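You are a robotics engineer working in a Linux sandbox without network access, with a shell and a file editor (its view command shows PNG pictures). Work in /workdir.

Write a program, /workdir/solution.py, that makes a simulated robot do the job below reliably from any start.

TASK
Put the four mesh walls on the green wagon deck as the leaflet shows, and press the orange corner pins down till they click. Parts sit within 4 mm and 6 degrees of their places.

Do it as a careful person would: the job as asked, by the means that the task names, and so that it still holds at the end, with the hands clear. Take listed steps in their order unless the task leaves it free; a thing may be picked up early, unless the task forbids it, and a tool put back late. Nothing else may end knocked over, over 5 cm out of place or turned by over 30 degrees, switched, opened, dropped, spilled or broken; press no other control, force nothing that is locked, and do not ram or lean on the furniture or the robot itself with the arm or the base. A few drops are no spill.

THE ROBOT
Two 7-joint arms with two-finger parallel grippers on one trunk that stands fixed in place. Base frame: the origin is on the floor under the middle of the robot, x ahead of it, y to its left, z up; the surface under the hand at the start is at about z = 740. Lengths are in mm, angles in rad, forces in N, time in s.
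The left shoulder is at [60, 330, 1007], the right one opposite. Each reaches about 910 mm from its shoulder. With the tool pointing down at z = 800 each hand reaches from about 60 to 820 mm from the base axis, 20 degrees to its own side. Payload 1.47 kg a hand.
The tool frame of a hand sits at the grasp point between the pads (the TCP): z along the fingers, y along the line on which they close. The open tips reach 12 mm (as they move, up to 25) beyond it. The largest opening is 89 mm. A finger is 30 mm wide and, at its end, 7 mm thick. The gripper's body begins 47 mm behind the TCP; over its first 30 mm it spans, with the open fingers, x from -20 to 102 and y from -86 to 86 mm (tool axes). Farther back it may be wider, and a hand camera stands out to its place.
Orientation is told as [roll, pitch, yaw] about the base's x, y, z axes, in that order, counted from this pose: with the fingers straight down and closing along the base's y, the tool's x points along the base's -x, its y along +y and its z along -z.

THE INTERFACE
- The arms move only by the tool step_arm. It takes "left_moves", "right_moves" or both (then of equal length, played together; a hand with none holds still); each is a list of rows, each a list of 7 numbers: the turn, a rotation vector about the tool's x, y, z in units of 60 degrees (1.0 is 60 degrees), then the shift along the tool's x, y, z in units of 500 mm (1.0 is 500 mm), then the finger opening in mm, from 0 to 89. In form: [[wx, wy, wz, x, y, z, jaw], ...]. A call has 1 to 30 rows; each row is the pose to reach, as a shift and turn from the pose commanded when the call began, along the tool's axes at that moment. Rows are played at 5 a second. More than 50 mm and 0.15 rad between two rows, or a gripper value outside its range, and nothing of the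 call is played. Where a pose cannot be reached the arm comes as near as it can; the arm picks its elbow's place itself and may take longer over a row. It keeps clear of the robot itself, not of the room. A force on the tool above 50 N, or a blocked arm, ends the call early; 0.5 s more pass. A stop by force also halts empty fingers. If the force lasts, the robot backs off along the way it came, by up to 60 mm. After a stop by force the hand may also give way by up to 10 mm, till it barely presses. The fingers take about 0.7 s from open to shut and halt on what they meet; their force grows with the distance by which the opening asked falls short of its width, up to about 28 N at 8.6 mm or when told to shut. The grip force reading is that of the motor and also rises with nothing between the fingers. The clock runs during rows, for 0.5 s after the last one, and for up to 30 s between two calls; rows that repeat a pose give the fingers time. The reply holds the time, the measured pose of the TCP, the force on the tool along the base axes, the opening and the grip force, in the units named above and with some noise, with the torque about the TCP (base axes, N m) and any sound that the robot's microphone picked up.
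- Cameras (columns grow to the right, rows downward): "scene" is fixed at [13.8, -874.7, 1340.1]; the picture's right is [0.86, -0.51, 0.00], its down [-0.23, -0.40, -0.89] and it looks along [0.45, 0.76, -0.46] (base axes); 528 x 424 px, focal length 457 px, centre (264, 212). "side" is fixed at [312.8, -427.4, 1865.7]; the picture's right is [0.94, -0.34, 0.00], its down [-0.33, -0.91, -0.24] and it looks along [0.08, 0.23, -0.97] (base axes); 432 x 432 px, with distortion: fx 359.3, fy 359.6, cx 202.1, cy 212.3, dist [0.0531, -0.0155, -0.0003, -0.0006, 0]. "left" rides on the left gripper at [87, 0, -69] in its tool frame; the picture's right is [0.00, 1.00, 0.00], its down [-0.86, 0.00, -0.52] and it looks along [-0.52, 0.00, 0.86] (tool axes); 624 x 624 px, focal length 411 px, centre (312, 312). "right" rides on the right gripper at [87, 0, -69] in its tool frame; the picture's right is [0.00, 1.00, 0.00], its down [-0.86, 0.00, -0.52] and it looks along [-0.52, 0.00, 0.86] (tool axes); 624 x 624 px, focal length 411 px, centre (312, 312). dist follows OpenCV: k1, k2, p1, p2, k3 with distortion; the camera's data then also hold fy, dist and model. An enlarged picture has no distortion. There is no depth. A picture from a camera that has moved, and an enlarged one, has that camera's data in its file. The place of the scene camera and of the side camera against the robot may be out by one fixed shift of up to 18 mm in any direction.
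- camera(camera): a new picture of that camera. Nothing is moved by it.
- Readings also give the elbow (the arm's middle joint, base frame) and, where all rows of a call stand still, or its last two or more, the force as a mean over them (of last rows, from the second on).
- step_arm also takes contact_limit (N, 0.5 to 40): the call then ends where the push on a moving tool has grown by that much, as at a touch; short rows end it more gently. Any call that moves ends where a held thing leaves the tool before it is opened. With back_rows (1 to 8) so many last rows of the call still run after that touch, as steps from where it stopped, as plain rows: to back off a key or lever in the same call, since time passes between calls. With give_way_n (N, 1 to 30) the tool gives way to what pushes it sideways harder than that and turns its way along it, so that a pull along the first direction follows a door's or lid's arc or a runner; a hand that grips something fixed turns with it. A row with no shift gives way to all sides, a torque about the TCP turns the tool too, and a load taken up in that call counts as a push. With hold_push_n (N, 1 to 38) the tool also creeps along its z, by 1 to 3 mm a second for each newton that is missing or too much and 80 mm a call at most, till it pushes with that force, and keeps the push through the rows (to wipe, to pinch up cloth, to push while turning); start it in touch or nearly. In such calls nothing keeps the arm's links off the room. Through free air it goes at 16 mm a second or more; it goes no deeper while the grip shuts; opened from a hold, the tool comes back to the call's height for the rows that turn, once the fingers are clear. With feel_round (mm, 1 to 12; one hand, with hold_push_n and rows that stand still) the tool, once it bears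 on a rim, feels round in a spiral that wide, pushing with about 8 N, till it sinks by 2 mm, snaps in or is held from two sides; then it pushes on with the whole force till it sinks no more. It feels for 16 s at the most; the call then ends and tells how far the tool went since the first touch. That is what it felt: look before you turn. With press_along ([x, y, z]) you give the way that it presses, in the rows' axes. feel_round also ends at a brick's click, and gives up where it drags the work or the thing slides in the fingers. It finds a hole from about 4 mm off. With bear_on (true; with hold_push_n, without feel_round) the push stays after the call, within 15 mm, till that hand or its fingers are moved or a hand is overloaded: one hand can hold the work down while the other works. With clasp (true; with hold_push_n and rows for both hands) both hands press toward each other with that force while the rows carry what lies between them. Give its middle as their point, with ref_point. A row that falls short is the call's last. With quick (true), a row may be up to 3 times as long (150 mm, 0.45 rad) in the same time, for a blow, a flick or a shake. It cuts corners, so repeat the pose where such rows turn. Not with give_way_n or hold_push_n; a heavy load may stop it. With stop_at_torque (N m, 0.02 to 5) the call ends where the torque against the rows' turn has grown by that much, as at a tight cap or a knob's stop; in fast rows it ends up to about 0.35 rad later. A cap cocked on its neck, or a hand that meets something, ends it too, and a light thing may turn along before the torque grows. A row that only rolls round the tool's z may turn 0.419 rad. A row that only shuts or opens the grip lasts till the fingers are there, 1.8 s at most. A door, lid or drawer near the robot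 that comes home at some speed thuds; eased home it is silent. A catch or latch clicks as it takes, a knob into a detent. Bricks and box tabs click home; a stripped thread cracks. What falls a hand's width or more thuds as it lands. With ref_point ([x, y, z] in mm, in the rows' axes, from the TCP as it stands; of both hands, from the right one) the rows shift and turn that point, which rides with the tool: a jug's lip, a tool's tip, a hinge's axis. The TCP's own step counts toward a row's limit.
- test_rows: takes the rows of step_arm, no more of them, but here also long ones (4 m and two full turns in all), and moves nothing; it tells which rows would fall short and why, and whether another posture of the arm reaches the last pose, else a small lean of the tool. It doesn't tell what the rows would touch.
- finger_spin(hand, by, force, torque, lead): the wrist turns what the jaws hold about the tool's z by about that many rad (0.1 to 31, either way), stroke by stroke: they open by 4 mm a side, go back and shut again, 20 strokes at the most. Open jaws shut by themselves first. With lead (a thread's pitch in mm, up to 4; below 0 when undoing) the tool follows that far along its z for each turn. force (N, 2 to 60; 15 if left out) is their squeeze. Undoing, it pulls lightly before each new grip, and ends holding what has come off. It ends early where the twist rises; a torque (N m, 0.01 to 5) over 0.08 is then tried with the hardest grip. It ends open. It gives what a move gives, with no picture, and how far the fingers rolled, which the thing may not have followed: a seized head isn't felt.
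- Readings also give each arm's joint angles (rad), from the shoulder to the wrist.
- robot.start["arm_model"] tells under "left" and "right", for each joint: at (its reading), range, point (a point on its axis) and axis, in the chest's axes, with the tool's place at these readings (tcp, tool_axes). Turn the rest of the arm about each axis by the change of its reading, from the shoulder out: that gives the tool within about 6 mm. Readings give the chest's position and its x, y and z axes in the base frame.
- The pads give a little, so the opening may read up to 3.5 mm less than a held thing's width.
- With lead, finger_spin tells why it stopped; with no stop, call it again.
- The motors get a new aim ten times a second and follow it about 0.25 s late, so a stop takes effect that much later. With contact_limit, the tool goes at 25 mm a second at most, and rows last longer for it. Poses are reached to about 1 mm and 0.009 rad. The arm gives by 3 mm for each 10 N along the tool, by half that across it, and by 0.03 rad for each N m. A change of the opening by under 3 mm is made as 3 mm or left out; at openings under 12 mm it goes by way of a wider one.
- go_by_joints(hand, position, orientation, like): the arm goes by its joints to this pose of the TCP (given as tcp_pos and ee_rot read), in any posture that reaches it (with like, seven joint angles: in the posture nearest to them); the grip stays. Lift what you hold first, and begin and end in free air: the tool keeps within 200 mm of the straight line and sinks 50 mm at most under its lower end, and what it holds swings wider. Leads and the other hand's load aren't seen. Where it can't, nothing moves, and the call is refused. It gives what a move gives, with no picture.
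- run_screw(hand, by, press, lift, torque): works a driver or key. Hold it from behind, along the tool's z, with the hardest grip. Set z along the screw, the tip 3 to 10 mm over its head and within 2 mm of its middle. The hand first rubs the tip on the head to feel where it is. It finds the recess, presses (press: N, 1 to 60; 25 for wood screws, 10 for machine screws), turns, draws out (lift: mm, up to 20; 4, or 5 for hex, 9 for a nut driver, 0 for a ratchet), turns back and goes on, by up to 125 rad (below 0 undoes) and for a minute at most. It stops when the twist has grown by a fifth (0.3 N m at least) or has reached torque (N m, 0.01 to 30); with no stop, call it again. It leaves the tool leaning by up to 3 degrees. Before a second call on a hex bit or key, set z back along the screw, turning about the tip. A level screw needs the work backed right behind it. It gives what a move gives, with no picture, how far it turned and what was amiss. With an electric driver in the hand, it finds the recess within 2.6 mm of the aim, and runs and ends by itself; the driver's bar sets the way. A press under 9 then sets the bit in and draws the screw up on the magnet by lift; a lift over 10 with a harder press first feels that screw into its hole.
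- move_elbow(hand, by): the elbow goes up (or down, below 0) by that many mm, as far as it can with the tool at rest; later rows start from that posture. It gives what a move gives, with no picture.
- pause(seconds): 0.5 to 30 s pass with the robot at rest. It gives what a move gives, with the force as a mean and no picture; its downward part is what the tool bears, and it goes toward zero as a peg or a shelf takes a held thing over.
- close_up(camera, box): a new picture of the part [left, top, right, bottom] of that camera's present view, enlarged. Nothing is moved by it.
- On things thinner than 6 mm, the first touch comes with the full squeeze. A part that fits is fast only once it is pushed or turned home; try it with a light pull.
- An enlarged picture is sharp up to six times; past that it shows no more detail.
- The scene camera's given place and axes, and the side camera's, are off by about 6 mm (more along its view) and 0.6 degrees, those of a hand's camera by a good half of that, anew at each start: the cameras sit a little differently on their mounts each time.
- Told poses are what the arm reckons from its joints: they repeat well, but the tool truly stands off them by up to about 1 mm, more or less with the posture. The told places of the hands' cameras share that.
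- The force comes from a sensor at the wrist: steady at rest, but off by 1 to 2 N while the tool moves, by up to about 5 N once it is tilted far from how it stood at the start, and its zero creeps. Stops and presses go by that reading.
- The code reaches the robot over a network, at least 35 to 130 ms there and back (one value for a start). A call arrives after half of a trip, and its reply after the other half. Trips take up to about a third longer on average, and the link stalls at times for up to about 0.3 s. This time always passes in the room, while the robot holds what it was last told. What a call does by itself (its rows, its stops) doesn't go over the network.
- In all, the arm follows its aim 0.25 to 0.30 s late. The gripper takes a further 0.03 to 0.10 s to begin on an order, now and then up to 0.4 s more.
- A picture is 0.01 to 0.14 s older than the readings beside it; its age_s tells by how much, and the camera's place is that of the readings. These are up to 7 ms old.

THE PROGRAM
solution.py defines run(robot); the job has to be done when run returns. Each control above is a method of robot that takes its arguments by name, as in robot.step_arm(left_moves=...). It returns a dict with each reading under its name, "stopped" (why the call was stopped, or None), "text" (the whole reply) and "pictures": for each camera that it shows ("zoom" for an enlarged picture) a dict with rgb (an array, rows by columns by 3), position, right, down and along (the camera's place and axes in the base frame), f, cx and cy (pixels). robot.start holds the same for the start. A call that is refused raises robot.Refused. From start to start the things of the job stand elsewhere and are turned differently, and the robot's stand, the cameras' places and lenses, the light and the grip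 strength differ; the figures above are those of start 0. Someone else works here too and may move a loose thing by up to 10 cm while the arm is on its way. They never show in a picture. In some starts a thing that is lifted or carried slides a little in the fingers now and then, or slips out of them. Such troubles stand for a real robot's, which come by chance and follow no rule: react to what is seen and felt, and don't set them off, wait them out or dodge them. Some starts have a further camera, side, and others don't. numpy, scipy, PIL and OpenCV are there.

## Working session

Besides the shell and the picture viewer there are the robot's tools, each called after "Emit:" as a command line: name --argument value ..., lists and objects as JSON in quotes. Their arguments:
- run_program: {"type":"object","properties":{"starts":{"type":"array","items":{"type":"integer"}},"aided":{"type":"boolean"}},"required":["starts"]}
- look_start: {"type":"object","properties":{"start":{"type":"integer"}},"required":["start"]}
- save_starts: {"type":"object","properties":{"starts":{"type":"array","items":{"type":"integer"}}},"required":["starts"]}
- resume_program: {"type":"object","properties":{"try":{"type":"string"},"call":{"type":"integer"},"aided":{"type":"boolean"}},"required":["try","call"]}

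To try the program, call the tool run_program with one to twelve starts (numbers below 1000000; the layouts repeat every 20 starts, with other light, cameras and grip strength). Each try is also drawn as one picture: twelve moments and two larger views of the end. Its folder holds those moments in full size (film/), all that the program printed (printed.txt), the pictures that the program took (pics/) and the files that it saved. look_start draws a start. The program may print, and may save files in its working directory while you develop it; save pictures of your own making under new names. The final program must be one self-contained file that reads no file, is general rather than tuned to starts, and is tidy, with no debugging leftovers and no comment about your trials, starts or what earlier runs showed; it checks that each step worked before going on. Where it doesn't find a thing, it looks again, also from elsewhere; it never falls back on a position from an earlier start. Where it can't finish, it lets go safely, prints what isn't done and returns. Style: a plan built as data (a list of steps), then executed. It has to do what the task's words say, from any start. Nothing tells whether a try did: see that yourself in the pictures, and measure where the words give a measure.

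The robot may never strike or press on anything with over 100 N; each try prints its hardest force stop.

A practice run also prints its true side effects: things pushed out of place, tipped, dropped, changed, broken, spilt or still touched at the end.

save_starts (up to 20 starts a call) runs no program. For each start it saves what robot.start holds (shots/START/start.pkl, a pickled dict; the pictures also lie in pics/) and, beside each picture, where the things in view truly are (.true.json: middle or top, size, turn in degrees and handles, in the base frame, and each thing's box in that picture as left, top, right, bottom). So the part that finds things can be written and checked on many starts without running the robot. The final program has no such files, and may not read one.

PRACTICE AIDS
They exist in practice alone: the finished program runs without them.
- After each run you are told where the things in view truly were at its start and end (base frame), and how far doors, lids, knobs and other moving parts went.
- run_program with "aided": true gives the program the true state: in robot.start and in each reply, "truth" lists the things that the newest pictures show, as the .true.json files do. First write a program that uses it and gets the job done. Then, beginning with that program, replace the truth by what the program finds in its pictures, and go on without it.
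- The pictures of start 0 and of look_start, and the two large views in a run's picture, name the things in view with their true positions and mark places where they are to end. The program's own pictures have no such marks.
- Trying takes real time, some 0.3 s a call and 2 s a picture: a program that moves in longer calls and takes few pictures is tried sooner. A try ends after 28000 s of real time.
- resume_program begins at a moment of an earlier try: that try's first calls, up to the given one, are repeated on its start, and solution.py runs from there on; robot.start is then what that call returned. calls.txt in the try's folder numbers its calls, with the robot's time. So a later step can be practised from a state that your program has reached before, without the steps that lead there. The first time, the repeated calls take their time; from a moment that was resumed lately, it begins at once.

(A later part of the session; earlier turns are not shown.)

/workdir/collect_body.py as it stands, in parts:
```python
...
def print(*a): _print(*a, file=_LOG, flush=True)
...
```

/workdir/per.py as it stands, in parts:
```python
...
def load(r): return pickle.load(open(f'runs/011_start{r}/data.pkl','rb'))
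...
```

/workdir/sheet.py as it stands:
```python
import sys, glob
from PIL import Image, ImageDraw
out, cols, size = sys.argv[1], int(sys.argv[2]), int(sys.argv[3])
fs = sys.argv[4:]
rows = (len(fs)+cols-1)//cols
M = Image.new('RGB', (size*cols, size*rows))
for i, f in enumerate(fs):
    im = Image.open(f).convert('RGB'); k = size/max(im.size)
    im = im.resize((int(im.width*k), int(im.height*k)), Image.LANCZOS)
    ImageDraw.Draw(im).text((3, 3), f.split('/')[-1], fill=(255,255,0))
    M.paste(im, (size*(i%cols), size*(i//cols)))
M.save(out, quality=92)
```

```bash
cd /workdir && sed -n 420,1000p core.py
```

```text
        count = int(np.clip(np.ceil(max(np.linalg.norm(shift) / stride, np.linalg.norm(turn) / 0.13)), 1, 26))
        whole = np.append(turn @ self.axes / (np.pi / 3), shift @ self.axes / 500)
        rows = [[*(whole * min(row / count, 1)).tolist(), self.jaw] for row in range(1, count + rest + 1)]
        reply = self.robot.step_arm(**{f"{self.name}_moves": rows}, **options)
        self.read(reply)
        if self.holding and self.width < BAR / 2:
            self.holding = False
            raise Trouble("it slipped out of the fingers")
        return bool(reply["stopped"])

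    def turn_to(self, axes):
        return Rotation.from_matrix(axes @ self.axes.T).as_rotvec()

    def move(self, place, axes, **options):
        """Go straight to a pose; a wide turn goes by way of facing ahead, which the wrist can follow."""
        if np.linalg.norm(self.turn_to(axes)) > 2.2:
            if self.shift((place - self.place) / 2, self.turn_to(facing(0)), **options):
                return True
        return self.shift(place - self.place, self.turn_to(axes), **options)

    def travel(self, place, axes):
        if self.move(place, axes):
            raise Trouble(f"the {self.name} hand was stopped on its way")

    def settle(self, place, axes):
        """Take out what is left of the error in the tool's pose."""
        for _ in range(4):
            if distance(self.place, place) < 0.3 and np.linalg.norm(self.turn_to(axes)) < 0.002:
                return
            self.move(place, axes, contact_limit=10)
        if distance(self.place, place) > 2:
            raise Trouble(f"the {self.name} hand cannot reach its place")

    def rise_to(self, z):
        if self.place[2] < z - 2:
            self.shift((z - self.place[2]) * UP)

    def set_jaw(self, opening):
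        self.jaw, self.holding = opening, False
        self.shift(np.zeros(3), rest=3)

    def park(self):
        """Go up and out to the side, into a posture from which the whole kit is in easy reach."""
        self.rise_to(PARK[2] - 30)
        try:
            self.read(self.robot.go_by_joints(hand=self.name, position=(PARK * self.mirror).tolist(),
                                              orientation=[0, 0, np.pi], like=EASY_POSTURE))
        except self.robot.Refused:
            self.move(PARK * self.mirror, facing(0))

    def put_camera(self, place, heading, lean):
        self.jaw = 89
        axes = facing(heading, lean)
        self.travel(place - axes @ CAMERA_PLACE, axes)

    def put_camera_over(self, point):
        """Look down from above a point, facing so that the wrist is neither cramped nor stretched."""
        def strain(heading):
            reach = distance((point - 155 * level_direction(heading))[:2], SHOULDER * self.mirror[:2])
            return max(0, 250 - reach, reach - 560) + 10 * abs(heading - now)

        now = np.arctan2(self.axes[1, 0], self.axes[0, 0])
        height = max(self.deck.middle[2] + LOOK_HEIGHT, point[2] + 190)
        self.put_camera(np.append(point[:2], height), min(np.linspace(-np.pi / 2, np.pi / 2, 13), key=strain), 0.3)

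    def look(self):
        return View(self.robot.camera(camera=self.name)["pictures"][self.name], self.mount)

    def look_closely(self, point, radius):
        """An enlarged picture of a ball of that radius round a point."""
        seen = ((point - self.place) @ self.axes - CAMERA_PLACE) @ CAMERA_AXES
        half = int(np.clip(CAMERA_FOCAL * radius / seen[2], 52, CAMERA_SIZE / 2))
        middle = np.clip(CAMERA_SIZE / 2 + CAMERA_FOCAL * seen[:2] / seen[2], half, CAMERA_SIZE - half).astype(int)
        box = [*(middle - half).tolist(), *(middle + half).tolist()]
        return View(self.robot.close_up(camera=self.name, box=box)["pictures"]["zoom"], self.mount)

    def pinpoint(self, guess, across, spot, reach=32):
        """Where a feature near guess is, by sightings from stations on either side of it, or None."""
        rays = []
        for tried, offset in enumerate((-30, 30, -5, 55)):
            if tried - len(rays) >= 2:
                break
            self.put_camera_over(guess + offset * across)
            view = self.look_closely(guess, reach + 14)
            pixel = spot(view, guess, reach)
            if pixel is None:
                continue
            ray = (view.place, view.ray(pixel))
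            for other in rays:
                point, miss = cross_rays([other, ray])
                if miss < 0.7 and distance(other[0], ray[0]) > 20 and abs(point[2] - guess[2]) < 60:
                    return point
            rays.append(ray)
        return None

    def look_round(self, point):
        """Pictures of a point's wider surroundings from several sides."""
        views = []
        for angle in np.arange(6) * np.pi / 3:
            self.put_camera_over(np.append((point + 110 * level_direction(angle))[:2], self.deck.middle[2] + 200))
            views.append(self.look())
        return views

    def take(self, place, axes, width):
        """Come down over a part, grip it and lift it to the carrying height."""
        carry_z, away = self.deck.middle[2] + CARRY_HEIGHT, -axes[:, 2]
        self.jaw = width + 28
        self.travel(place + 130 * away, axes)
        self.travel(place + 45 * away, axes)
        self.settle(place + 45 * away, axes)
        if self.move(place, axes, stride=8, contact_limit=6):
            raise Trouble("the fingers met something on the way down")
        self.settle(place, axes)
        self.set_jaw(0)
        if abs(self.width - width) > 4:
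            raise Trouble("the fingers did not close on it")
        self.holding = True
        if self.shift(30 * away, stride=12, rest=0, contact_limit=20):
            raise Trouble("it is stuck")
        self.rise_to(carry_z)

    def let_go(self):
        """Open a little and rise clear of the kit."""
        self.set_jaw(min(self.width + 28, 89))
        self.rise_to(self.deck.middle[2] + LOOK_HEIGHT - 90)


# ---------------------------------------------------------------- the parts and their steps

@dataclass(eq=False)
class Wall:
    kind: WallKind
    eyes: np.ndarray

    def grip(self, hand, eyes):
        """The tool's pose on the middle of the top bar when the eyes are at these places."""
        axes = upright_along(eyes[1] - eyes[0], np.array([1, -hand.side, 0]))
        return eyes.mean(axis=0) + (GRIP_DEPTH - self.kind.eye_drop) * axes[:, 2], axes


@dataclass(eq=False)
class Pin:
    head: np.ndarray
    clicked: bool = False


@dataclass
class Step:
    stage: int
    text: str
    action: callable
    hand: Hand
    part: object
    on_deck: np.ndarray


class Job:
    def __init__(self, robot):
        self.hands = self.left, self.right = Hand(robot, "left"), Hand(robot, "right")
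        self.walls, self.pins = [], []

    # Looking the kit over

    def clear_hands(self):
        for hand in self.hands:
            hand.rise_to(PARK[2] - 30)
        for hand in sorted(self.hands, key=lambda hand: -hand.side * hand.place[1]):
            hand.park()

    def find_deck(self):
        for hand in self.hands:
            for place, heading, lean in DECK_SEARCH:
                hand.put_camera(place * hand.mirror, heading * hand.side, lean)
                view = hand.look()
                deck = match_deck(view)
                if deck is not None:
                    return hand, fit_deck([view], deck, hand.mount, 12, [0] * 6 + [20, 20, 20, 0.1])[0]
            hand.park()
        raise Trouble("the deck was not found")

    def survey(self, hand, deck, aside=0):
        """Look the kit over with one hand, and gauge its camera's mount on the deck's holes."""
        views = []
        for place, heading, lean in SURVEY_FROM_DECK:
            hand.put_camera(deck.middle + np.add(place, [aside, aside, 0]) * hand.mirror, heading * hand.side, lean)
            views.append(hand.look())
        hand.park()
        for reach in (14, 4):
            deck, mount, agreed = fit_deck(views, deck, hand.mount, reach, [4] * 3 + [0.007] * 3 + [20, 20, 20, 0.1])
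            hand.deck, hand.mount = deck, mount
        return views, agreed >= 24

    def find_kit(self):
        first, deck = self.find_deck()
        views = []
        for aside in (0, 35, -35):
            gauged = []
            for hand in sorted(self.hands, key=lambda hand: hand is not first):
                new_views, good = self.survey(hand, deck, aside)
                views += new_views
                gauged.append(good)
            deck, self.walls = first.deck, []
            for kind in (LONG_SIDE, LONG_SIDE, SHORT_END, SHORT_END):
                eyes = find_wall(views, deck, kind, [wall.eyes for wall in self.walls])
                self.walls += [] if eyes is None else [Wall(kind, eyes)]
            self.pins = [Pin(head) for head in find_heads(views, deck, [])]
            if all(gauged) and len(self.walls) == len(self.pins) == 4:
                return
        raise Trouble(f"only {len(self.walls)} walls and {len(self.pins)} pins were made out round the deck")

    # The plan

    def plan(self):
        """The leaflet's order: the short ends, the long sides, then the pins."""
        deck = self.left.deck
        corners = {(x > 0, y > 0): np.array([x, y, 0.0]) for x, y, _ in CORNERS}
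        steps = []

        def from_left(parts, place):
            return sorted(parts, key=lambda part: -place(part)[1])

        def walls(kind):
            return from_left([wall for wall in self.walls if wall.kind is kind], lambda wall: wall.eyes.mean(axis=0))

        for hand, wall in zip(self.hands, walls(SHORT_END)):
            ends = np.array([corners[far, hand is self.left] for far in (False, True)])
            steps.append(Step(1, f"the {hand.name} short end", self.stand_wall, hand, wall, ends))
        for hand, wall in zip(self.hands, walls(LONG_SIDE)):
            far = (hand is self.left) == (deck.middle[1] >= 0)
            ends = np.array([corners[far, left] for left in (False, True)])
            steps.append(Step(2, f"the {'far' if far else 'near'} long side", self.stand_wall, hand, wall, ends))
        pins = from_left(self.pins, lambda pin: pin.head)
        for hand, pair in zip(self.hands, (pins[:2], pins[2:])):
            for far, pin in zip((False, True), sorted(pair, key=lambda pin: pin.head[0])):
                text = f"the {'far' if far else 'near'} {hand.name} pin"
                steps.append(Step(3, text, self.lock_corner, hand, pin, corners[far, hand is self.left]))
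        return steps

    def carry_out(self, step):
        """Repeat a step's action until that finds its part in place. Returns whether it did."""
        for _ in range(ATTEMPTS + 2):
            try:
                if step.action(step.hand, step.part, step.on_deck):
                    return True
            except Trouble as trouble:
                print(f"{step.text}: {trouble}")
                step.hand.let_go()
        return False

    # Walls

    def sight_wall(self, hand, wall, guess):
        """The places of both eyes of a wall that stands near guess, or None."""
        across = unit(np.cross(UP, guess[1] - guess[0]))
        eyes = np.array(guess)
        for end in sorted((0, 1), key=lambda end: distance(guess[end], hand.place)):
            eye = hand.pinpoint(guess[end], across, spot_eye)
            if eye is None:
                return None
            eyes[end] = eye
        return eyes if abs(distance(*eyes) - wall.kind.eye_span) < 3 else None

    def locate_wall(self, hand, wall):
        eyes = self.sight_wall(hand, wall, wall.eyes)
        if eyes is None:
            others = [other.eyes for other in self.walls if other is not wall]
            guess = find_wall(hand.look_round(wall.eyes.mean(axis=0)), hand.deck, wall.kind, others)
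            eyes = None if guess is None else self.sight_wall(hand, wall, guess)
        if eyes is None:
            raise Trouble("it is not seen standing anywhere")
        wall.eyes = eyes

    def check_deck(self, hand, wall, corners):
        """Measure the deck afresh from over a wall's place, with the hand turned as it will be there."""
        place, axes = wall.grip(hand, hand.deck.point(corners))
        heading = np.arctan2(axes[1, 0], axes[0, 0])
        hand.put_camera(place + (wall.kind.eye_span / 2 - 40) * axes[:, 0] + 340 * UP, heading, 0.0)
        deck, _, agreed = fit_deck([hand.look()], hand.deck, hand.mount, 10, [0] * 6 + [1.5, 1.5, 0, 0.005])
        if agreed >= 2:
            hand.deck = deck

    def stand_wall(self, hand, wall, corners):
        def seated_eyes():
            return hand.deck.point(corners + (WALL_HEIGHT - wall.kind.eye_drop) * UP)

        self.locate_wall(hand, wall)
        if min(distance(wall.eyes[::sense], seated_eyes()).max() for sense in (1, -1)) < 3.5:
            return True
        self.check_deck(hand, wall, corners)
        hand.take(*wall.grip(hand, wall.eyes), BAR)
        seat, axes = wall.grip(hand, seated_eyes())
        hand.travel(np.append(seat[:2], hand.place[2]), axes)
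        wall.eyes = seated_eyes()
        self.lower_wall(hand, seat, axes)
        hand.let_go()
        return False

    def lower_wall(self, hand, seat, axes):
        """Lower a held wall's pegs into their holes, feeling about for them if they land on the frame."""
        def slid():
            view = hand.look_closely(hand.place + hand.axes @ [62, 0, 0], 20)
            depth = held_wall_depth(view, hand.place, hand.axes)
            return (0 if depth is None else depth + GRIP_DEPTH) * UP

        hand.settle(np.append(seat[:2], hand.place[2]), axes)
        hand.move(seat + slid() + (PEG_LENGTH + 14) * UP, axes, stride=8, contact_limit=5)
        for along, across in ((0, 0), (0, 0), (2, 0), (-2, 0), (0, 2.5), (0, -2.5), (2, 2.5), (-2, -2.5), (2, -2.5),
                              (-2, 2.5)):
            aim = seat + slid() + axes @ [along, across, 0]
            hand.settle(aim + (PEG_LENGTH + 14) * UP, axes)
            hand.shift(-(PEG_LENGTH + 24) * UP, stride=5, contact_limit=8)
            if hand.place[2] - aim[2] < 0.7 * PEG_LENGTH:
                return
            hand.shift(18 * UP, stride=10)
        raise Trouble("its pegs do not find their holes")

    # Pins

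    def locate_pin(self, hand, pin):
        across = level_direction(hand.deck.yaw)
        head = hand.pinpoint(pin.head, across, spot_head)
        if head is None:
            others = [other.head for other in self.pins if other is not pin]
            for guess in find_heads(hand.look_round(pin.head), hand.deck, others):
                head = hand.pinpoint(guess, across, spot_head)
        if head is None:
            raise Trouble("it is not seen anywhere")
        pin.head = head

    def lock_corner(self, hand, pin, corner):
        eye = hand.deck.point(corner + WALL_HEIGHT * UP)
        axes = upright_along(level_direction(hand.deck.yaw + np.pi / 2), eye - hand.deck.middle)
        self.locate_pin(hand, pin)
        top = pin.head + HEAD_SEEN_BELOW_TOP * UP
        if distance(top[:2], eye[:2]) < 8 and top[2] > eye[2]:
            if pin.clicked and top[2] < eye[2] + HEAD_HEIGHT + 3:
                return True
            pin.clicked = self.press_pin(hand, top, eye, axes)
            pin.head = np.append(eye[:2], hand.place[2] - SHUT_TIPS - HEAD_SEEN_BELOW_TOP)
            hand.move(hand.place + 100 * UP, axes)
            return False
        hand.take(top - GRIP_DEPTH * UP, axes, HEAD_WIDTH)
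        hand.travel(np.append(eye[:2], hand.deck.middle[2] + CARRY_HEIGHT + 10), axes)
        pin.head = eye + 80 * UP
        self.thread_pin(hand, eye, axes)
        hand.let_go()
        return False

    def thread_pin(self, hand, eye, axes):
        """Lower a held pin through a corner's two eyes, aiming its tip at the upper one by sight."""
        def look():
            view = hand.look_closely(hand.place + hand.axes @ [0, 0, 50], 52)
            reach = held_pin_reach(view, hand.place, hand.axes)
            return view, PIN_LENGTH - GRIP_DEPTH if reach is None else reach

        reach = look()[1]
        for along, across in ((0, 0), (0, 0), (2, 0), (-2, 0), (0, 2), (0, -2), (4, 0), (-4, 0)):
            hover = eye + (reach + 20) * UP
            hand.move(hover, axes, stride=8, contact_limit=3)
            hand.settle(hover, axes)
            view, reach = look()
            tip = spot_tip(view, hand.place + reach * hand.axes[:, 2])
            pixel = spot_eye(view, eye, 5)
            target = eye if pixel is None else view.on_level(pixel, eye[2])
            aim = target + axes @ [along, across, 0] + (reach * UP if tip is None else hand.place - tip)
            hand.settle(aim + 12 * UP, axes)
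            dragged = hand.shift(-70 * UP, stride=5, contact_limit=3)
            reach = look()[1]
            if eye[2] - (hand.place[2] - reach) > 35 and (dragged or tip is not None):
                return
            hand.shift((eye[2] + reach + 20 - hand.place[2]) * UP, stride=10)
        raise Trouble("its tip does not find the eyes")

    def press_pin(self, hand, top, eye, axes):
        """Press a threaded pin home with the shut fingertips. Returns whether it clicked."""
        home_z = eye[2] + HEAD_HEIGHT + SHUT_TIPS
        start = np.append(eye[:2], top[2] + SHUT_TIPS + 12)
        hand.jaw = 0
        hand.travel(np.append(eye[:2], max(start[2] + 20, hand.place[2])), axes)
        hand.travel(start, axes)
        hand.settle(start, axes)
        unloaded = hand.force
        hand.shift(-25 * UP, stride=5, contact_limit=3)
        for _ in range(26):
            push = hand.force - unloaded
            if hand.clicked or push[2] > PRESS_LIMIT - 6 or hand.place[2] < home_z - 5:
                break
            tip_in_deck = hand.place[2] < home_z + 13
            sideways = 0.4 * push[:2] if tip_in_deck else eye[:2] - hand.place[:2]
            hand.shift(np.append(sideways, -6), hand.turn_to(axes))
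        return hand.clicked


def run(robot):
    job = Job(robot)
    try:
        job.clear_hands()
        job.find_kit()
    except Trouble as trouble:
        print(f"Nothing is assembled: {trouble}.")
        job.clear_hands()
        return
    undone = []
    for step in job.plan():
        blocked = any(earlier.stage < step.stage for earlier in undone)
        if blocked or not job.carry_out(step):
            undone.append(step)
        if not blocked:
            step.hand.park()
    print("Not done: " + ", ".join(step.text for step in undone) + "." if undone else "The wagon bed is assembled.")
```

```bash
cd /workdir && cat devtail.py && cat solution.py | tail -60 && cat lib0.py && python3 - <<'E'
import pickle, numpy as np
from PIL import Image
g=pickle.load(open('runs/015_start14/g.pkl','rb'))
for i,(jaw,w,tcp,R,p) in enumerate(g):
    print(jaw,w,tcp,np.round(R,3).tolist(),{k:(np.round(v,3).tolist() if k!='rgb' else np.asarray(v).shape) for k,v in p.items() if k in('position','right','down','along','f','cx','cy','rgb')})
    Image.fromarray(np.asarray(p['rgb']).astype('uint8')).save(f'v/g{i}.png')
E
python3 sheet.py v/g.png 3 620 v/g0.png v/g1.png v/g2.png
```

```text
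# ======== development only ========
import pickle as _pk, time as _tm, traceback as _tb, functools as _ft
np.set_printoptions(suppress=True, precision=2, linewidth=220)
_LOG = open("log.txt", "w"); _REC = []; _T = [0.0]; _N = [0]
def log(*a): print("%6.1f #%d" % (_T[0], _N[0]), *a, file=_LOG, flush=True)
class _Proxy:
    def __init__(s, r): s._r = r; s.start = r.start; s.Refused = r.Refused
    def __getattr__(s, n):
        def f(**kw):
            try: out = getattr(s._r, n)(**kw)
            except s.Refused as e: log("REFUSED", n, e); raise
            _N[0] += 1
            _T[0] = out.get("time_s", _T[0])
            h = kw.get("hand") or kw.get("camera") or ("left" if "left_moves" in kw else "right")
            if n in ("camera", "close_up"): log("      pic", n, h, kw.get("box", ""))
            else:
                extra = [l[:110] for l in out["text"].split("\n") if "heard:" in l]
                log("      ", n[:4], h[0], np.array(out[h + "_tcp_pos"]), np.array(out[h + "_ee_rot"]).round(3).tolist(), "F", out[h + "_ft_force"], "T", out[h + "_ft_torque"], "w", out[h + "_grip_width"],
                    "q", np.round(out[h + "_joint angles"], 1).tolist(), (out["stopped"] or "")[:60], *extra)
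            if out.get("truth") is not None and n in ("camera", "close_up"):
                T = out["truth"]; T = T["things"] if isinstance(T, dict) else T
                _REC.append((_N[0], T))
            return out
        return f
def _show(x):
    if isinstance(x, np.ndarray): return str(x.round(2).tolist()) if x.size < 10 else "arr"
    if isinstance(x, (tuple, list)): return "(" + ", ".join(_show(y) for y in x) + ")" if len(x) < 6 else "[%d]" % len(x)
    if isinstance(x, Deck): return "Deck(%s, %.2f deg)" % (_show(x.middle), np.degrees(x.yaw))
    if isinstance(x, (float, np.floating)): return "%.2f" % x
    if isinstance(x, Step): return x.text
    if isinstance(x, (int, bool, str, type(None), np.bool_)): return str(x)
    return "."
def _trace(f, name):
    @_ft.wraps(f)
    def g(*a, **k):
        try: r = f(*a, **k)
        except Trouble as e: log(name, _show(a), "TROUBLE", e); raise
        log(name, _show(a), "->", _show(r)); return r
    return g
for _n in ("match_deck", "fit_deck", "find_wall", "find_heads", "spot_eye", "spot_head", "held_wall_depth", "held_pin_reach", "spot_tip"):
    if _n in globals(): globals()[_n] = _trace(globals()[_n], _n)
for _c, _ns in ((Hand, ("pinpoint", "take")), (Job, ("carry_out", "sight_wall", "lower_wall", "thread_pin", "press_pin"))):
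    for _n in _ns:
        if hasattr(_c, _n): setattr(_c, _n, _trace(getattr(_c, _n), _n))
_run = run
def run(robot):
    try: _run(_Proxy(robot))
    except Exception: log(_tb.format_exc()); raise
    finally:
        if _REC: _pk.dump(_REC, open("truth.pkl", "wb"))
        if say: print(r["text"], list(r["pictures"]) if r.get("pictures") else None)
        if VERB or r["stopped"] and "changed by as much" not in r["stopped"]: print(s.side, "t", r["time_s"], "want", p.round(1), "err", (s.p-p).round(1), "rot", Rot.from_matrix(s.R@R.T).as_rotvec().round(4), "f", s.f, s.t, "w", s.w, r["stopped"])
        return r
def proj(c, P):
    d = np.atleast_2d(P) - c["position"]
    z = d @ c["along"]
    return np.stack([c["cx"] + c["f"]*(d@c["right"])/z, c["cy"] + c["f"]*(d@c["down"])/z], -1)
def zoom(robot, cam, c, P, half=52):
    u, v = proj(c, P)[0]
    u = np.clip(u, half, 624-half); v = np.clip(v, half, 624-half)
    return robot.close_up(camera=cam, box=[int(u-half), int(v-half), int(u+half), int(v+half)])["pictures"]["zoom"]
def things(r):
    T = r["truth"]; return T["things"] if isinstance(T, dict) else T
def sound(r):
    return [l for l in r["text"].split("\n") if not l.startswith(("left","right","chest","time_s"))]
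def look_pose(cam, target, up=(0,0,1), flip=False):
    """tool pose whose camera at cam looks at target; tool x side up"""
    a = np.array(target, float)-cam; a /= np.linalg.norm(a)
    r = np.cross(a, up); r /= np.linalg.norm(r)
    if flip: r = -r
    d = np.cross(a, r)
    C = np.stack([r, d, a], 1)
    Ct = np.array([[0,1,0],[-0.8558,0,-0.5172],[-0.5172,0,0.8558]]).T
    R = Rot.from_matrix(C @ Ct.T).as_matrix()
    return np.array(cam) - R @ np.array([87,0,-69.]), R
np.set_printoptions(suppress=True, precision=3, linewidth=200)
from PIL import Image
def run(robot):
    A={1:Arm(robot,"left"),-1:Arm(robot,"right")}
    for s in (1,-1):
        a=A[s]
        r = robot.go_by_joints(hand=a.side, position=[380,s*520,1100], orientation=[0,0,float(np.pi)], like=[-0.5,-.4,0,2.1,0,1.43,-0.5])
        a.take(r); a.cp,a.cR=np.array([380,s*520,1100.]),rpy(0,0,np.pi)
    a,b=A[1],A[-1]
    a.go([420,120,1050],rpy(0,0,np.pi/2),hold=1)
    p,R=look_pose(np.array([420,-190,1070.]),[420,120,1060.])
    b.go(p,R,hold=1); print(b.p-p)
    c=robot.camera(camera="right")["pictures"]["right"]
    out=[]
    for j in (40,12,2):
        a.go(jaw=j,hold=3)
        z=zoom(robot,"right",c,a.p+[0,0,15],70); out.append((j,a.w,a.p,a.R,z))
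    pickle.dump(out,open("g.pkl","wb"))
    b.go([380,-520,1100],rpy(0,0,np.pi))
    a.go([500,100,950],rpy(0,0,np.pi/2),hold=1)
    f=open("hyst.txt","w")
    def note(tag):
        print(tag,(a.p-a.cp).round(1),(Rot.from_matrix(a.R@a.cR.T).as_rotvec()*1000).round(1),a.r["left_joint angles"],file=f)
    note("start")
    for d in (2,2,2,2,-2,-2,-2,2,-2,4,-4,8,-8,1,1,1,-1,-1,0,0):
        a.go(R=Rot.from_rotvec([0,0,d/1000]).as_matrix()@a.cR,hold=1); note("yaw %+d"%d)
    for d in (.5,.5,.5,-.5,-.5,-.5,1,-1,2,-2,0):
        a.go(a.cp+[d,0,0],hold=1); note("x %+.1f"%d)
    for d in (.5,.5,.5,-.5,-.5,-.5,1,-1,2,-2,0):
        a.go(a.cp+[0,d,0],hold=1); note("y %+.1f"%d)
    for d in (-5,-5,-5,-5,5,5,-5,-5):
        a.go(a.cp+[0,0,d],hold=1); note("z %+.1f"%d)
    a.go(a.cp+[1,0,0],hold=10); note("x+1 long")
    a.go(hold=10); note("wait")
    f.close()
import numpy as np, pickle
from scipy.spatial.transform import Rotation as Rot
VERB = False
R0 = np.diag([-1.0, 1.0, -1.0])
def rpy(r=0, p=0, y=0):
    return Rot.from_euler("xyz", [r, p, y]).as_matrix() @ R0
class Arm:
    def __init__(s, robot, side):
        s.robot, s.side = robot, side
        s.take(robot.start); s.cp, s.cR = s.p.copy(), s.R.copy(); s.jaw = 89 if s.w > 85 else 0
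    def take(s, r):
        s.r = r
        s.p = np.array(r[s.side+"_tcp_pos"], float); s.R = rpy(*r[s.side+"_ee_rot"])
        s.f = np.array(r[s.side+"_ft_force"]); s.t = np.array(r[s.side+"_ft_torque"]); s.w = r[s.side+"_grip_width"]
    def go(s, p=None, R=None, jaw=None, step=40, hold=0, say=False, **kw):
        p = s.cp if p is None else np.array(p, float); R = s.cR if R is None else R
        if jaw is not None: s.jaw = jaw
        d = s.cR.T @ (p - s.cp); w = Rot.from_matrix(s.cR.T @ R).as_rotvec()
        n = int(max(1, np.ceil(np.linalg.norm(d)/step), np.ceil(np.linalg.norm(w)/0.13)))
        if n + hold > 30:
            s.go(s.cp + (p-s.cp)/2, s.cR @ Rot.from_rotvec(w/2).as_matrix(), step=step, **kw)
            return s.go(p, R, step=step, hold=hold, say=say, **kw)
        rows = [[*(w*k/n/(np.pi/3)), *(d*k/n/500), s.jaw] for k in range(1, n+1)]
        rows += [rows[-1]]*hold
        rows = [[float(x) for x in r] for r in rows]
        r = s.robot.step_arm(**{s.side+"_moves": rows}, **kw)
        s.take(r)
        s.cp, s.cR = p.copy(), R.copy()
        if r["stopped"]: s.cp, s.cR = s.p.copy(), s.R.copy()
        if say: print(r["text"], list(r["pictures"]) if r.get("pictures") else None)
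        if VERB or r["stopped"] and "changed by as much" not in r["stopped"]: print(s.side, "t", r["time_s"], "want", p.round(1), "err", (s.p-p).round(1), "rot", Rot.from_matrix(s.R@R.T).as_rotvec().round(4), "f", s.f, s.t, "w", s.w, r["stopped"])
        return r
def proj(c, P):
    d = np.atleast_2d(P) - c["position"]
    z = d @ c["along"]
    return np.stack([c["cx"] + c["f"]*(d@c["right"])/z, c["cy"] + c["f"]*(d@c["down"])/z], -1)
def zoom(robot, cam, c, P, half=52):
    u, v = proj(c, P)[0]
    u = np.clip(u, half, 624-half); v = np.clip(v, half, 624-half)
    return robot.close_up(camera=cam, box=[int(u-half), int(v-half), int(u+half), int(v+half)])["pictures"]["zoom"]
def things(r):
    T = r["truth"]; return T["things"] if isinstance(T, dict) else T
def sound(r):
    return [l for l in r["text"].split("\n") if not l.startswith(("left","right","chest","time_s"))]
def look_pose(cam, target, up=(0,0,1), flip=False):
    """tool pose whose camera at cam looks at target; tool x side up"""
    a = np.array(target, float)-cam; a /= np.linalg.norm(a)
    r = np.cross(a, up); r /= np.linalg.norm(r)
    if flip: r = -r
    d = np.cross(a, r)
    C = np.stack([r, d, a], 1)
    Ct = np.array([[0,1,0],[-0.8558,0,-0.5172],[-0.5172,0,0.8558]]).T
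    R = Rot.from_matrix(C @ Ct.T).as_matrix()
    return np.array(cam) - R @ np.array([87,0,-69.]), R
np.set_printoptions(suppress=True, precision=3, linewidth=200)
40 39.5 [ 420.   119.7 1050. ] [[0.0, -1.0, -0.002], [-1.0, -0.0, 0.002], [-0.002, 0.002, -1.0]] {'position': [419.2, -208.7, 1091.6], 'right': [0.999, -0.045, -0.015], 'down': [-0.018, -0.073, -0.997], 'along': [0.043, 0.996, -0.074], 'f': 1833.7, 'cx': 387.8, 'cy': 298.6, 'rgb': (624, 624, 3)}
12 11.5 [ 420.   119.7 1050. ] [[0.0, -1.0, -0.002], [-1.0, -0.0, 0.002], [-0.002, 0.002, -1.0]] {'position': [419.2, -208.7, 1091.6], 'right': [0.999, -0.045, -0.015], 'down': [-0.018, -0.073, -0.997], 'along': [0.043, 0.996, -0.074], 'f': 1833.7, 'cx': 387.8, 'cy': 298.6, 'rgb': (624, 624, 3)}
2 1.5 [ 420.   119.7 1050. ] [[0.0, -1.0, -0.002], [-1.0, -0.0, 0.002], [-0.002, 0.002, -1.0]] {'position': [419.2, -208.7, 1091.6], 'right': [0.999, -0.044, -0.015], 'down': [-0.018, -0.073, -0.997], 'along': [0.043, 0.996, -0.074], 'f': 1833.7, 'cx': 387.8, 'cy': 298.6, 'rgb': (624, 624, 3)}
```

View /workdir/v/g.png

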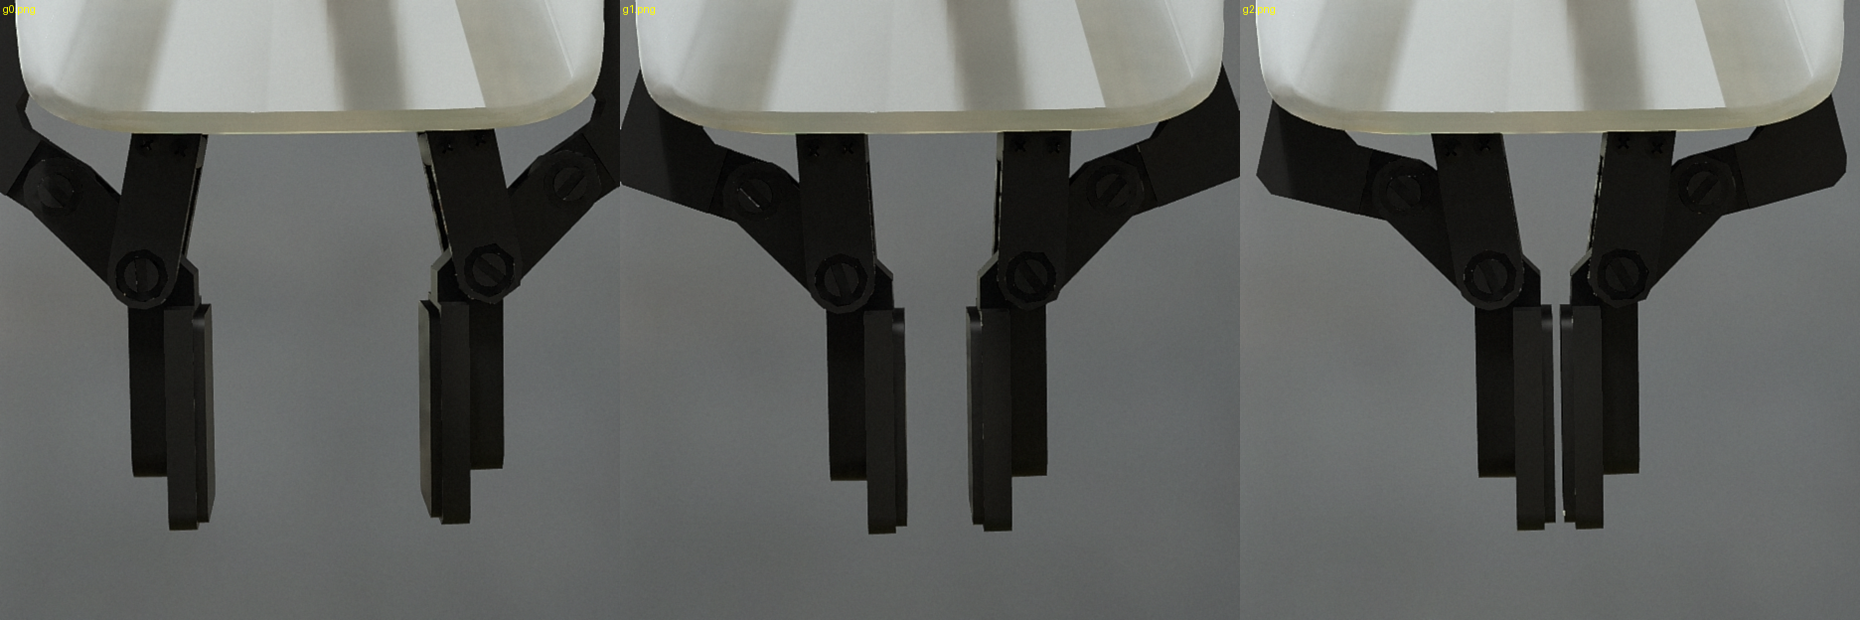

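```bash
cd /workdir
grep -n "#15[0-9] \|#16[0-9] " runs/014_start14/log.txt | cut -c1-200; grep -n "held_wall_depth\|held_pin_reach\|spot_tip" runs/014_start9/log.txt | cut -c1-170; ls runs/014_start9 runs/014_start9/pics | head -30
```

```text
209: 205.6 #150        step l [650.4 270.2 908.1] [0.002, 0.002, 1.565] F [0.0, 0.2, -0.6] T [-0.02, 0.0, 0.0] w 40.0 q [-0.4, 0.6, 0.7, 1.6, -0.4, 1.1, -1.2] 
210: 206.6 #151        step l [651.2 269.2 907.9] [0.002, 0.001, 1.575] F [-0.1, 0.1, -0.4] T [0.0, -0.01, 0.0] w 40.0 q [-0.4, 0.6, 0.7, 1.6, -0.4, 1.1, -1.2] 
211: 207.6 #152        step l [650.5 269.8 908.3] [-0.002, -0.007, 1.565] F [0.3, 0.0, -0.4] T [-0.01, 0.04, 0.01] w 40.0 q [-0.4, 0.6, 0.7, 1.6, -0.4, 1.1, -1.2] 
212: 210.1 #153        step l [650.6 270.1 862.8] [0.002, 0.002, 1.575] F [0.0, -0.1, -0.4] T [0.02, 0.0, 0.0] w 40.0 q [-0.4, 0.6, 0.6, 1.6, -0.4, 1.0, -1.2] 
213: 211.1 #154        step l [651.7 268.2 863.2] [0.0, -0.007, 1.574] F [0.3, -0.2, -0.2] T [0.03, 0.04, 0.0] w 40.0 q [-0.4, 0.6, 0.6, 1.6, -0.4, 1.0, -1.2] 
214: 212.1 #155        step l [650.2 270.5 863.4] [-0.007, 0.003, 1.565] F [-0.1, 0.3, -0.5] T [-0.05, -0.02, 0.0] w 40.0 q [-0.4, 0.6, 0.6, 1.6, -0.4, 1.0, -1.2] 
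215: 213.1 #156        step l [651.  270.1 862.9] [0.005, 0.0, 1.576] F [0.1, -0.1, -0.4] T [0.02, 0.01, 0.0] w 40.0 q [-0.4, 0.6, 0.6, 1.6, -0.4, 1.0, -1.2] 
216: 214.1 #157        step l [650.4 269.1 863.2] [0.002, -0.009, 1.568] F [0.3, 0.0, -0.4] T [0.0, 0.04, 0.0] w 40.0 q [-0.4, 0.6, 0.6, 1.6, -0.4, 1.0, -1.2] 
217: 215.9 #158        step l [650.5 269.1 863.2] [0.002, -0.009, 1.569] F [0.5, 0.0, -0.4] T [-0.03, 0.04, 0.04] w 11.5 q [-0.4, 0.6, 0.6, 1.6, -0.4, 1.0, -1.2] 
218: 217.7 #159        step l [650.  269.2 892.8] [0.003, -0.007, 1.567] F [0.3, -0.3, -4.5] T [0.01, 0.02, 0.01] w 12.0 q [-0.4, 0.6, 0.7, 1.6, -0.4, 1.1, -1.2] 
219: 219.2 #160        step l [ 649.5  269.7 1040.8] [0.002, -0.007, 1.567] F [0.0, -0.3, -4.5] T [0.04, 0.0, 0.0] w 12.0 q [-0.4, 0.5, 0.7, 1.3, -0.3, 1.5, -1.3] 
220: 219.2 #160 take (., [650.76, 269.7, 863.07], [[-0.0, -1.0, 0.0], [-1.0, 0.0, 0.0], [-0.0, 0.0, -1.0]], 12) -> None
221: 221.4 #161        step l [ 589.5   49.8 1040.6] [-0.001, 0.003, 1.567] F [0.1, -0.1, -4.5] T [0.02, 0.01, 0.0] w 12.0 q [-0.0, 0.5, 0.8, 1.2, -0.4, 1.5, -0.9] 
222: 222.4 #162        step l [ 588.4   49.9 1040.8] [-0.002, 0.003, 1.578] F [0.3, -0.1, -4.8] T [0.03, 0.04, 0.0] w 12.0 q [-0.0, 0.5, 0.8, 1.2, -0.4, 1.5, -0.9] 
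223: 223.4 #163        step l [ 588.6   49.9 1040.4] [-0.004, -0.005, 1.569] F [0.1, 0.0, -4.6] T [0.01, 0.02, 0.0] w 12.0 q [-0.0, 0.5, 0.8, 1.2, -0.4, 1.5, -0.9] 
224: 224.3 #164        step l [ 589.    49.7 1040.2] [0.009, 0.0, 1.569] F [0.1, 0.3, -4.4] T [-0.01, 0.05, 0.0] w 12.0 q [-0.0, 0.6, 0.7, 1.2, -0.4, 1.5, -0.9] 
225: 225.3 #165        step l [ 588.8   49.7 1040.5] [0.0, 0.004, 1.578] F [0.0, 0.2, -4.4] T [-0.03, 0.01, 0.0] w 12.0 q [-0.0, 0.5, 0.8, 1.2, -0.4, 1.5, -0.9] 
226: 225.3 #166       pic close_up left [198, 116, 426, 344]
227: 225.3 #166 held_wall_depth (., [588.8, 49.7, 1040.5], [[0.01, -1.0, 0.0], [-1.0, -0.01, -0.0], [0.0, -0.0, -1.0]]) -> 20.25
228: 226.7 #167        step l [ 589.9   50.3 1020.6] [-0.002, 0.004, 1.578] F [0.1, 0.1, -0.4] T [0.0, 0.01, 0.0] w 0.0 q [-0.0, 0.5, 0.7, 1.3, -0.4, 1.4, -0.9] stopped in row 3 (left hand): the held 
229: 226.7 #167 lower_wall (., ., [588.79, 49.86, 864.03], [[0.0, -1.0, -0.0], [-1.0, -0.0, 0.0], [-0.0, 0.0, -1.0]]) TROUBLE it slipped out of the fingers
230: 228.5 #168        step l [ 589.8   50.2 1020.7] [-0.002, 0.004, 1.578] F [0.1, 0.0, -0.4] T [0.01, 0.01, 0.0] w 28.0 q [-0.0, 0.5, 0.7, 1.3, -0.4, 1.4, -0.9] 
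231: 230.8 #169        step l [ 602.1  311.3 1000.2] [0.0, 0.3, 1.833] F [-0.2, -0.4, -0.7] T [0.03, -0.04, 0.02] w 88.5 q [-0.7, 0.2, 0.7, 1.8, 0.2, 1.1, -1.4] 
87: 101.0 #66 held_wall_depth (., [373.8, 100.7, 1039.7], [[1.0, 0.0, -0.01], [0.0, -1.0, 0.01], [-0.01, -0.01, -1.0]]) -> -7.50
90: 107.7 #68 held_wall_depth (., [373.3, 100.8, 894.5], [[1.0, 0.0, 0.0], [0.0, -1.0, -0.01], [0.0, 0.01, -1.0]]) -> -7.75
156: 166.9 #115 held_wall_depth (., [374.1, -298.4, 1040.0], [[1.0, -0.0, -0.0], [-0.0, -1.0, -0.0], [0.0, 0.0, -1.0]]) -> -7.00
159: 173.6 #117 held_wall_depth (., [373.4, -297.3, 895.7], [[1.0, 0.0, -0.0], [0.0, -1.0, 0.01], [-0.0, -0.01, -1.0]]) -> -6.75
225: 238.0 #164 held_wall_depth (., [259.5, -99.2, 1039.4], [[0.0, -1.0, -0.0], [-1.0, -0.0, -0.01], [0.0, 0.0, -1.0]]) -> -8.25
228: 244.8 #166 held_wall_depth (., [259.8, -97.5, 894.5], [[0.0, -1.0, 0.0], [-1.0, -0.0, -0.0], [0.0, -0.0, -1.0]]) -> -8.00
294: 309.1 #213 held_wall_depth (., [489.2, -98.9, 1037.7], [[0.0, 1.0, -0.0], [1.0, -0.0, 0.0], [0.0, -0.0, -1.0]]) -> -8.50
297: 315.8 #215 held_wall_depth (., [488.6, -98.8, 894.6], [[0.0, 1.0, 0.01], [1.0, -0.0, -0.0], [-0.0, 0.01, -1.0]]) -> -8.50
348: 364.3 #252 held_pin_reach (., [258.5, 100.7, 1048.5], [[-0.0, 1.0, -0.0], [1.0, 0.0, -0.0], [-0.0, -0.0, -1.0]]) -> 124.20
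355: 370.8 #258 held_pin_reach (., [258.2, 100.9, 1016.4], [[0.01, 1.0, 0.01], [1.0, -0.01, -0.0], [-0.0, 0.01, -1.0]]) -> 124.20
356: 370.8 #258 spot_tip (., [259.07, 100.89, 892.2]) -> [259.06, 100.68, 892.2]
364: 378.7 #264 held_pin_reach (., [257.1, 100.7, 949.2], [[-0.0, 1.0, 0.01], [1.0, 0.0, 0.0], [0.0, 0.01, -1.0]]) -> 124.00
431: 442.8 #317 held_pin_reach (., [489.7, 101.2, 1048.0], [[-0.0, 1.0, -0.0], [1.0, 0.0, 0.0], [0.0, -0.0, -1.0]]) -> 121.40
438: 449.4 #323 held_pin_reach (., [489.4, 101.3, 1012.1], [[-0.0, 1.0, -0.0], [1.0, 0.0, 0.0], [0.0, -0.0, -1.0]]) -> 121.00
439: 449.4 #323 spot_tip (., [489.16, 101.54, 891.1]) -> [488.97, 102.42, 891.1]
447: 457.2 #329 held_pin_reach (., [489.1, 99.8, 944.0], [[0.0, 1.0, 0.0], [1.0, -0.0, 0.0], [0.0, 0.0, -1.0]]) -> 121.40
514: 524.6 #382 held_pin_reach (., [258.1, -297.8, 1049.3], [[0.0, -1.0, 0.0], [-1.0, -0.0, 0.0], [0.0, 0.0, -1.0]]) -> 121.60
521: 531.3 #388 held_pin_reach (., [258.1, -299.0, 1012.1], [[-0.0, -1.0, -0.0], [-1.0, 0.0, 0.0], [0.0, 0.0, -1.0]]) -> 121.20
522: 531.3 #388 spot_tip (., [257.86, -299.0, 890.9]) -> [258.42, -299.67, 890.9]
530: 539.1 #394 held_pin_reach (., [258.1, -298.3, 944.5], [[0.0, -1.0, 0.0], [-1.0, -0.0, 0.0], [-0.0, -0.0, -1.0]]) -> 121.40
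596: 603.3 #446 held_pin_reach (., [489.3, -298.4, 1049.0], [[-0.0, -1.0, 0.0], [-1.0, 0.0, -0.0], [0.0, -0.0, -1.0]]) -> 124.00
603: 609.8 #452 held_pin_reach (., [488.7, -298.3, 1014.7], [[-0.0, -1.0, 0.0], [-1.0, 0.0, -0.0], [0.0, -0.0, -1.0]]) -> 124.00
604: 609.8 #452 spot_tip (., [488.95, -298.55, 890.7]) -> [488.92, -299.42, 890.7]
612: 617.6 #458 held_pin_reach (., [489.1, -298.2, 947.2], [[-0.0, -1.0, 0.0], [-1.0, 0.0, -0.0], [0.0, -0.0, -1.0]]) -> 124.00
runs/014_start9:
calls.txt
film
film.png
log.txt
pics
printed.txt
solution.py
truth.pkl

runs/014_start9/pics:
000_left.json
000_left.png
000_right.json
000_right.png
000_scene.json
000_scene.png
000_side.json
000_side.png
005_left.json
005_left.png
008_left.json
008_left.png
010_left.json
010_left.png
013_left.json
013_left.png
015_left.json
015_left.png
018_left.json
```

```bash
cd /workdir && grep -n "pinpoint" runs/014_start9/log.txt | cut -c1-190; python3 - <<'E'
import pickle
R=pickle.load(open('runs/014_start9/truth.pkl','rb'))
print(len(R)); print(R[0][0], R[0][1][:12])
E
```

```text
54:  68.6 #40 pinpoint (., [479.29, 185.14, 849.43], [0.0, 1.0, 0.0], .) -> [484.12, 186.34, 847.83]
61:  72.8 #44 pinpoint (., [249.29, 185.14, 849.43], [0.0, 1.0, 0.0], .) -> [253.87, 185.93, 847.0]
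105: 120.8 #79 pinpoint (., [488.54, 101.42, 849.43], [-0.0, 1.0, 0.0], .) -> [488.74, 101.96, 848.76]
112: 125.4 #83 pinpoint (., [258.54, 100.79, 849.43], [-0.0, 1.0, 0.0], .) -> [258.85, 101.5, 849.28]
123: 132.7 #89 pinpoint (., [479.29, -382.86, 849.43], [0.0, 1.0, 0.0], .) -> [483.85, -383.78, 849.07]
130: 137.7 #93 pinpoint (., [249.29, -382.86, 849.43], [0.0, 1.0, 0.0], .) -> [253.89, -384.11, 848.92]
174: 188.8 #128 pinpoint (., [258.82, -298.7, 849.76], [0.0, 1.0, -0.0], .) -> [259.34, -298.87, 850.23]
181: 192.6 #132 pinpoint (., [488.82, -298.78, 849.76], [0.0, 1.0, -0.0], .) -> [489.62, -298.76, 850.06]
192: 200.6 #138 pinpoint (., [552.29, 317.14, 871.43], [1.0, 0.0, -0.0], .) -> [550.73, 321.31, 869.29]
199: 205.6 #142 pinpoint (., [552.29, -82.86, 871.43], [1.0, 0.0, -0.0], .) -> [551.35, -78.63, 868.99]
243: 261.2 #177 pinpoint (., [258.91, 100.96, 871.43], [-1.0, -0.0, 0.0], .) -> [258.51, 100.78, 872.99]
250: 265.3 #181 pinpoint (., [259.57, -299.04, 871.43], [-1.0, -0.0, 0.0], .) -> [260.54, -299.12, 870.63]
261: 273.8 #187 pinpoint (., [550.29, -514.86, 871.43], [1.0, 0.0, -0.0], .) -> [550.74, -519.15, 869.59]
268: 278.5 #191 pinpoint (., [550.29, -114.86, 871.43], [1.0, 0.0, -0.0], .) -> [550.88, -118.98, 869.38]
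312: 329.5 #226 pinpoint (., [489.32, 101.18, 871.76], [-1.0, 0.0, 0.0], .) -> [488.91, 101.47, 871.86]
319: 334.2 #230 pinpoint (., [488.82, -298.82, 871.76], [-1.0, 0.0, 0.0], .) -> [489.11, -298.77, 871.82]
330: 342.6 #236 pinpoint (., [306.29, 265.14, 871.43], [1.0, 0.0, 0.0], .) -> [307.57, 265.96, 876.18]
374: 384.8 #270 pinpoint (., [258.91, 100.96, 951.43], [1.0, 0.0, 0.0], .) -> [256.88, 100.62, 950.12]
403: 411.5 #295 pinpoint (., [258.91, 100.96, 886.4], [1.0, 0.0, 0.0], .) -> [258.38, 100.68, 884.19]
413: 420.5 #301 pinpoint (., [398.29, 265.14, 875.43], [1.0, 0.0, 0.0], .) -> [397.8, 266.25, 875.1]
457: 464.4 #335 pinpoint (., [488.91, 101.34, 951.43], [1.0, 0.0, 0.0], .) -> [489.11, 99.67, 947.27]
485: 490.9 #359 pinpoint (., [488.91, 101.34, 886.6], [1.0, 0.0, 0.0], .) -> [489.04, 100.62, 883.4]
495: 498.9 #365 pinpoint (., [306.29, -462.86, 871.43], [1.0, -0.0, 0.0], .) -> [307.75, -464.06, 875.23]
540: 545.8 #400 pinpoint (., [258.82, -298.54, 951.76], [1.0, -0.0, 0.0], .) -> [257.86, -298.27, 950.01]
568: 571.3 #424 pinpoint (., [258.82, -298.54, 886.8], [1.0, -0.0, 0.0], .) -> [258.26, -298.85, 885.12]
578: 578.8 #430 pinpoint (., [398.29, -462.86, 871.43], [1.0, -0.0, 0.0], .) -> [397.75, -463.95, 877.13]
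622: 624.1 #464 pinpoint (., [488.82, -298.82, 951.76], [1.0, -0.0, 0.0], .) -> [489.15, -297.97, 946.59]
650: 649.7 #488 pinpoint (., [488.82, -298.82, 887.6], [1.0, -0.0, 0.0], .) -> [488.29, -298.14, 886.01]
95
4 [{'name': 'short mesh end', 'centre': [369.0, 185.0, 811.0], 'size': [245.0, 15.0, 117.0], 'yaw': 0.0, 'tilt': 0, 'foot_top_z': [753.0, 870.0]}, {'name': 'long mesh side', 'centre': [551.0, 120.0, 811.0], 'size': [415.0, 15.0, 117.0], 'yaw': -90.0, 'tilt': 0, 'foot_top_z': [753.0, 870.0]}, {'name': 'short mesh end', 'centre': [369.0, -385.0, 811.0], 'size': [245.0, 15.0, 117.0], 'yaw': 0.0, 'tilt': 0, 'foot_top_z': [753.0, 870.0]}, {'name': 'long mesh side', 'centre': [551.0, -320.0, 811.0], 'size': [415.0, 15.0, 117.0], 'yaw': -90.0, 'tilt': 0, 'foot_top_z': [753.0, 870.0]}, {'name': 'corner pin', 'centre': [308.0, 265.0, 819.0], 'size': [20.0, 20.0, 134.0], 'yaw': -90.0, 'tilt': 0, 'foot_top_z': [752.0, 885.0]}, {'name': 'corner pin', 'centre': [398.0, 265.0, 819.0], 'size': [20.0, 20.0, 134.0], 'yaw': -90.0, 'tilt': 0, 'foot_top_z': [752.0, 885.0]}, {'name': 'corner pin', 'centre': [308.0, -465.0, 819.0], 'size': [20.0, 20.0, 134.0], 'yaw': -90.0, 'tilt': 0, 'foot_top_z': [752.0, 885.0]}, {'name': 'corner pin', 'centre': [398.0, -465.0, 819.0], 'size': [20.0, 20.0, 134.0], 'yaw': -90.0, 'tilt': 0, 'foot_top_z': [752.0, 885.0]}, {'name': 'wagon deck', 'centre': [374.0, -100.0, 762.0], 'size': [420.0, 250.0, 20.0], 'yaw': -90.0, 'tilt': 0, 'foot_top_z': [752.0, 772.0]}, {'name': 'wagon bed kit board', 'centre': [403.0, -100.0, 768.0], 'size': [860.0, 330.0, 57.0], 'yaw': -90.0, 'tilt': 0, 'foot_top_z': [740.0, 797.0]}]
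```

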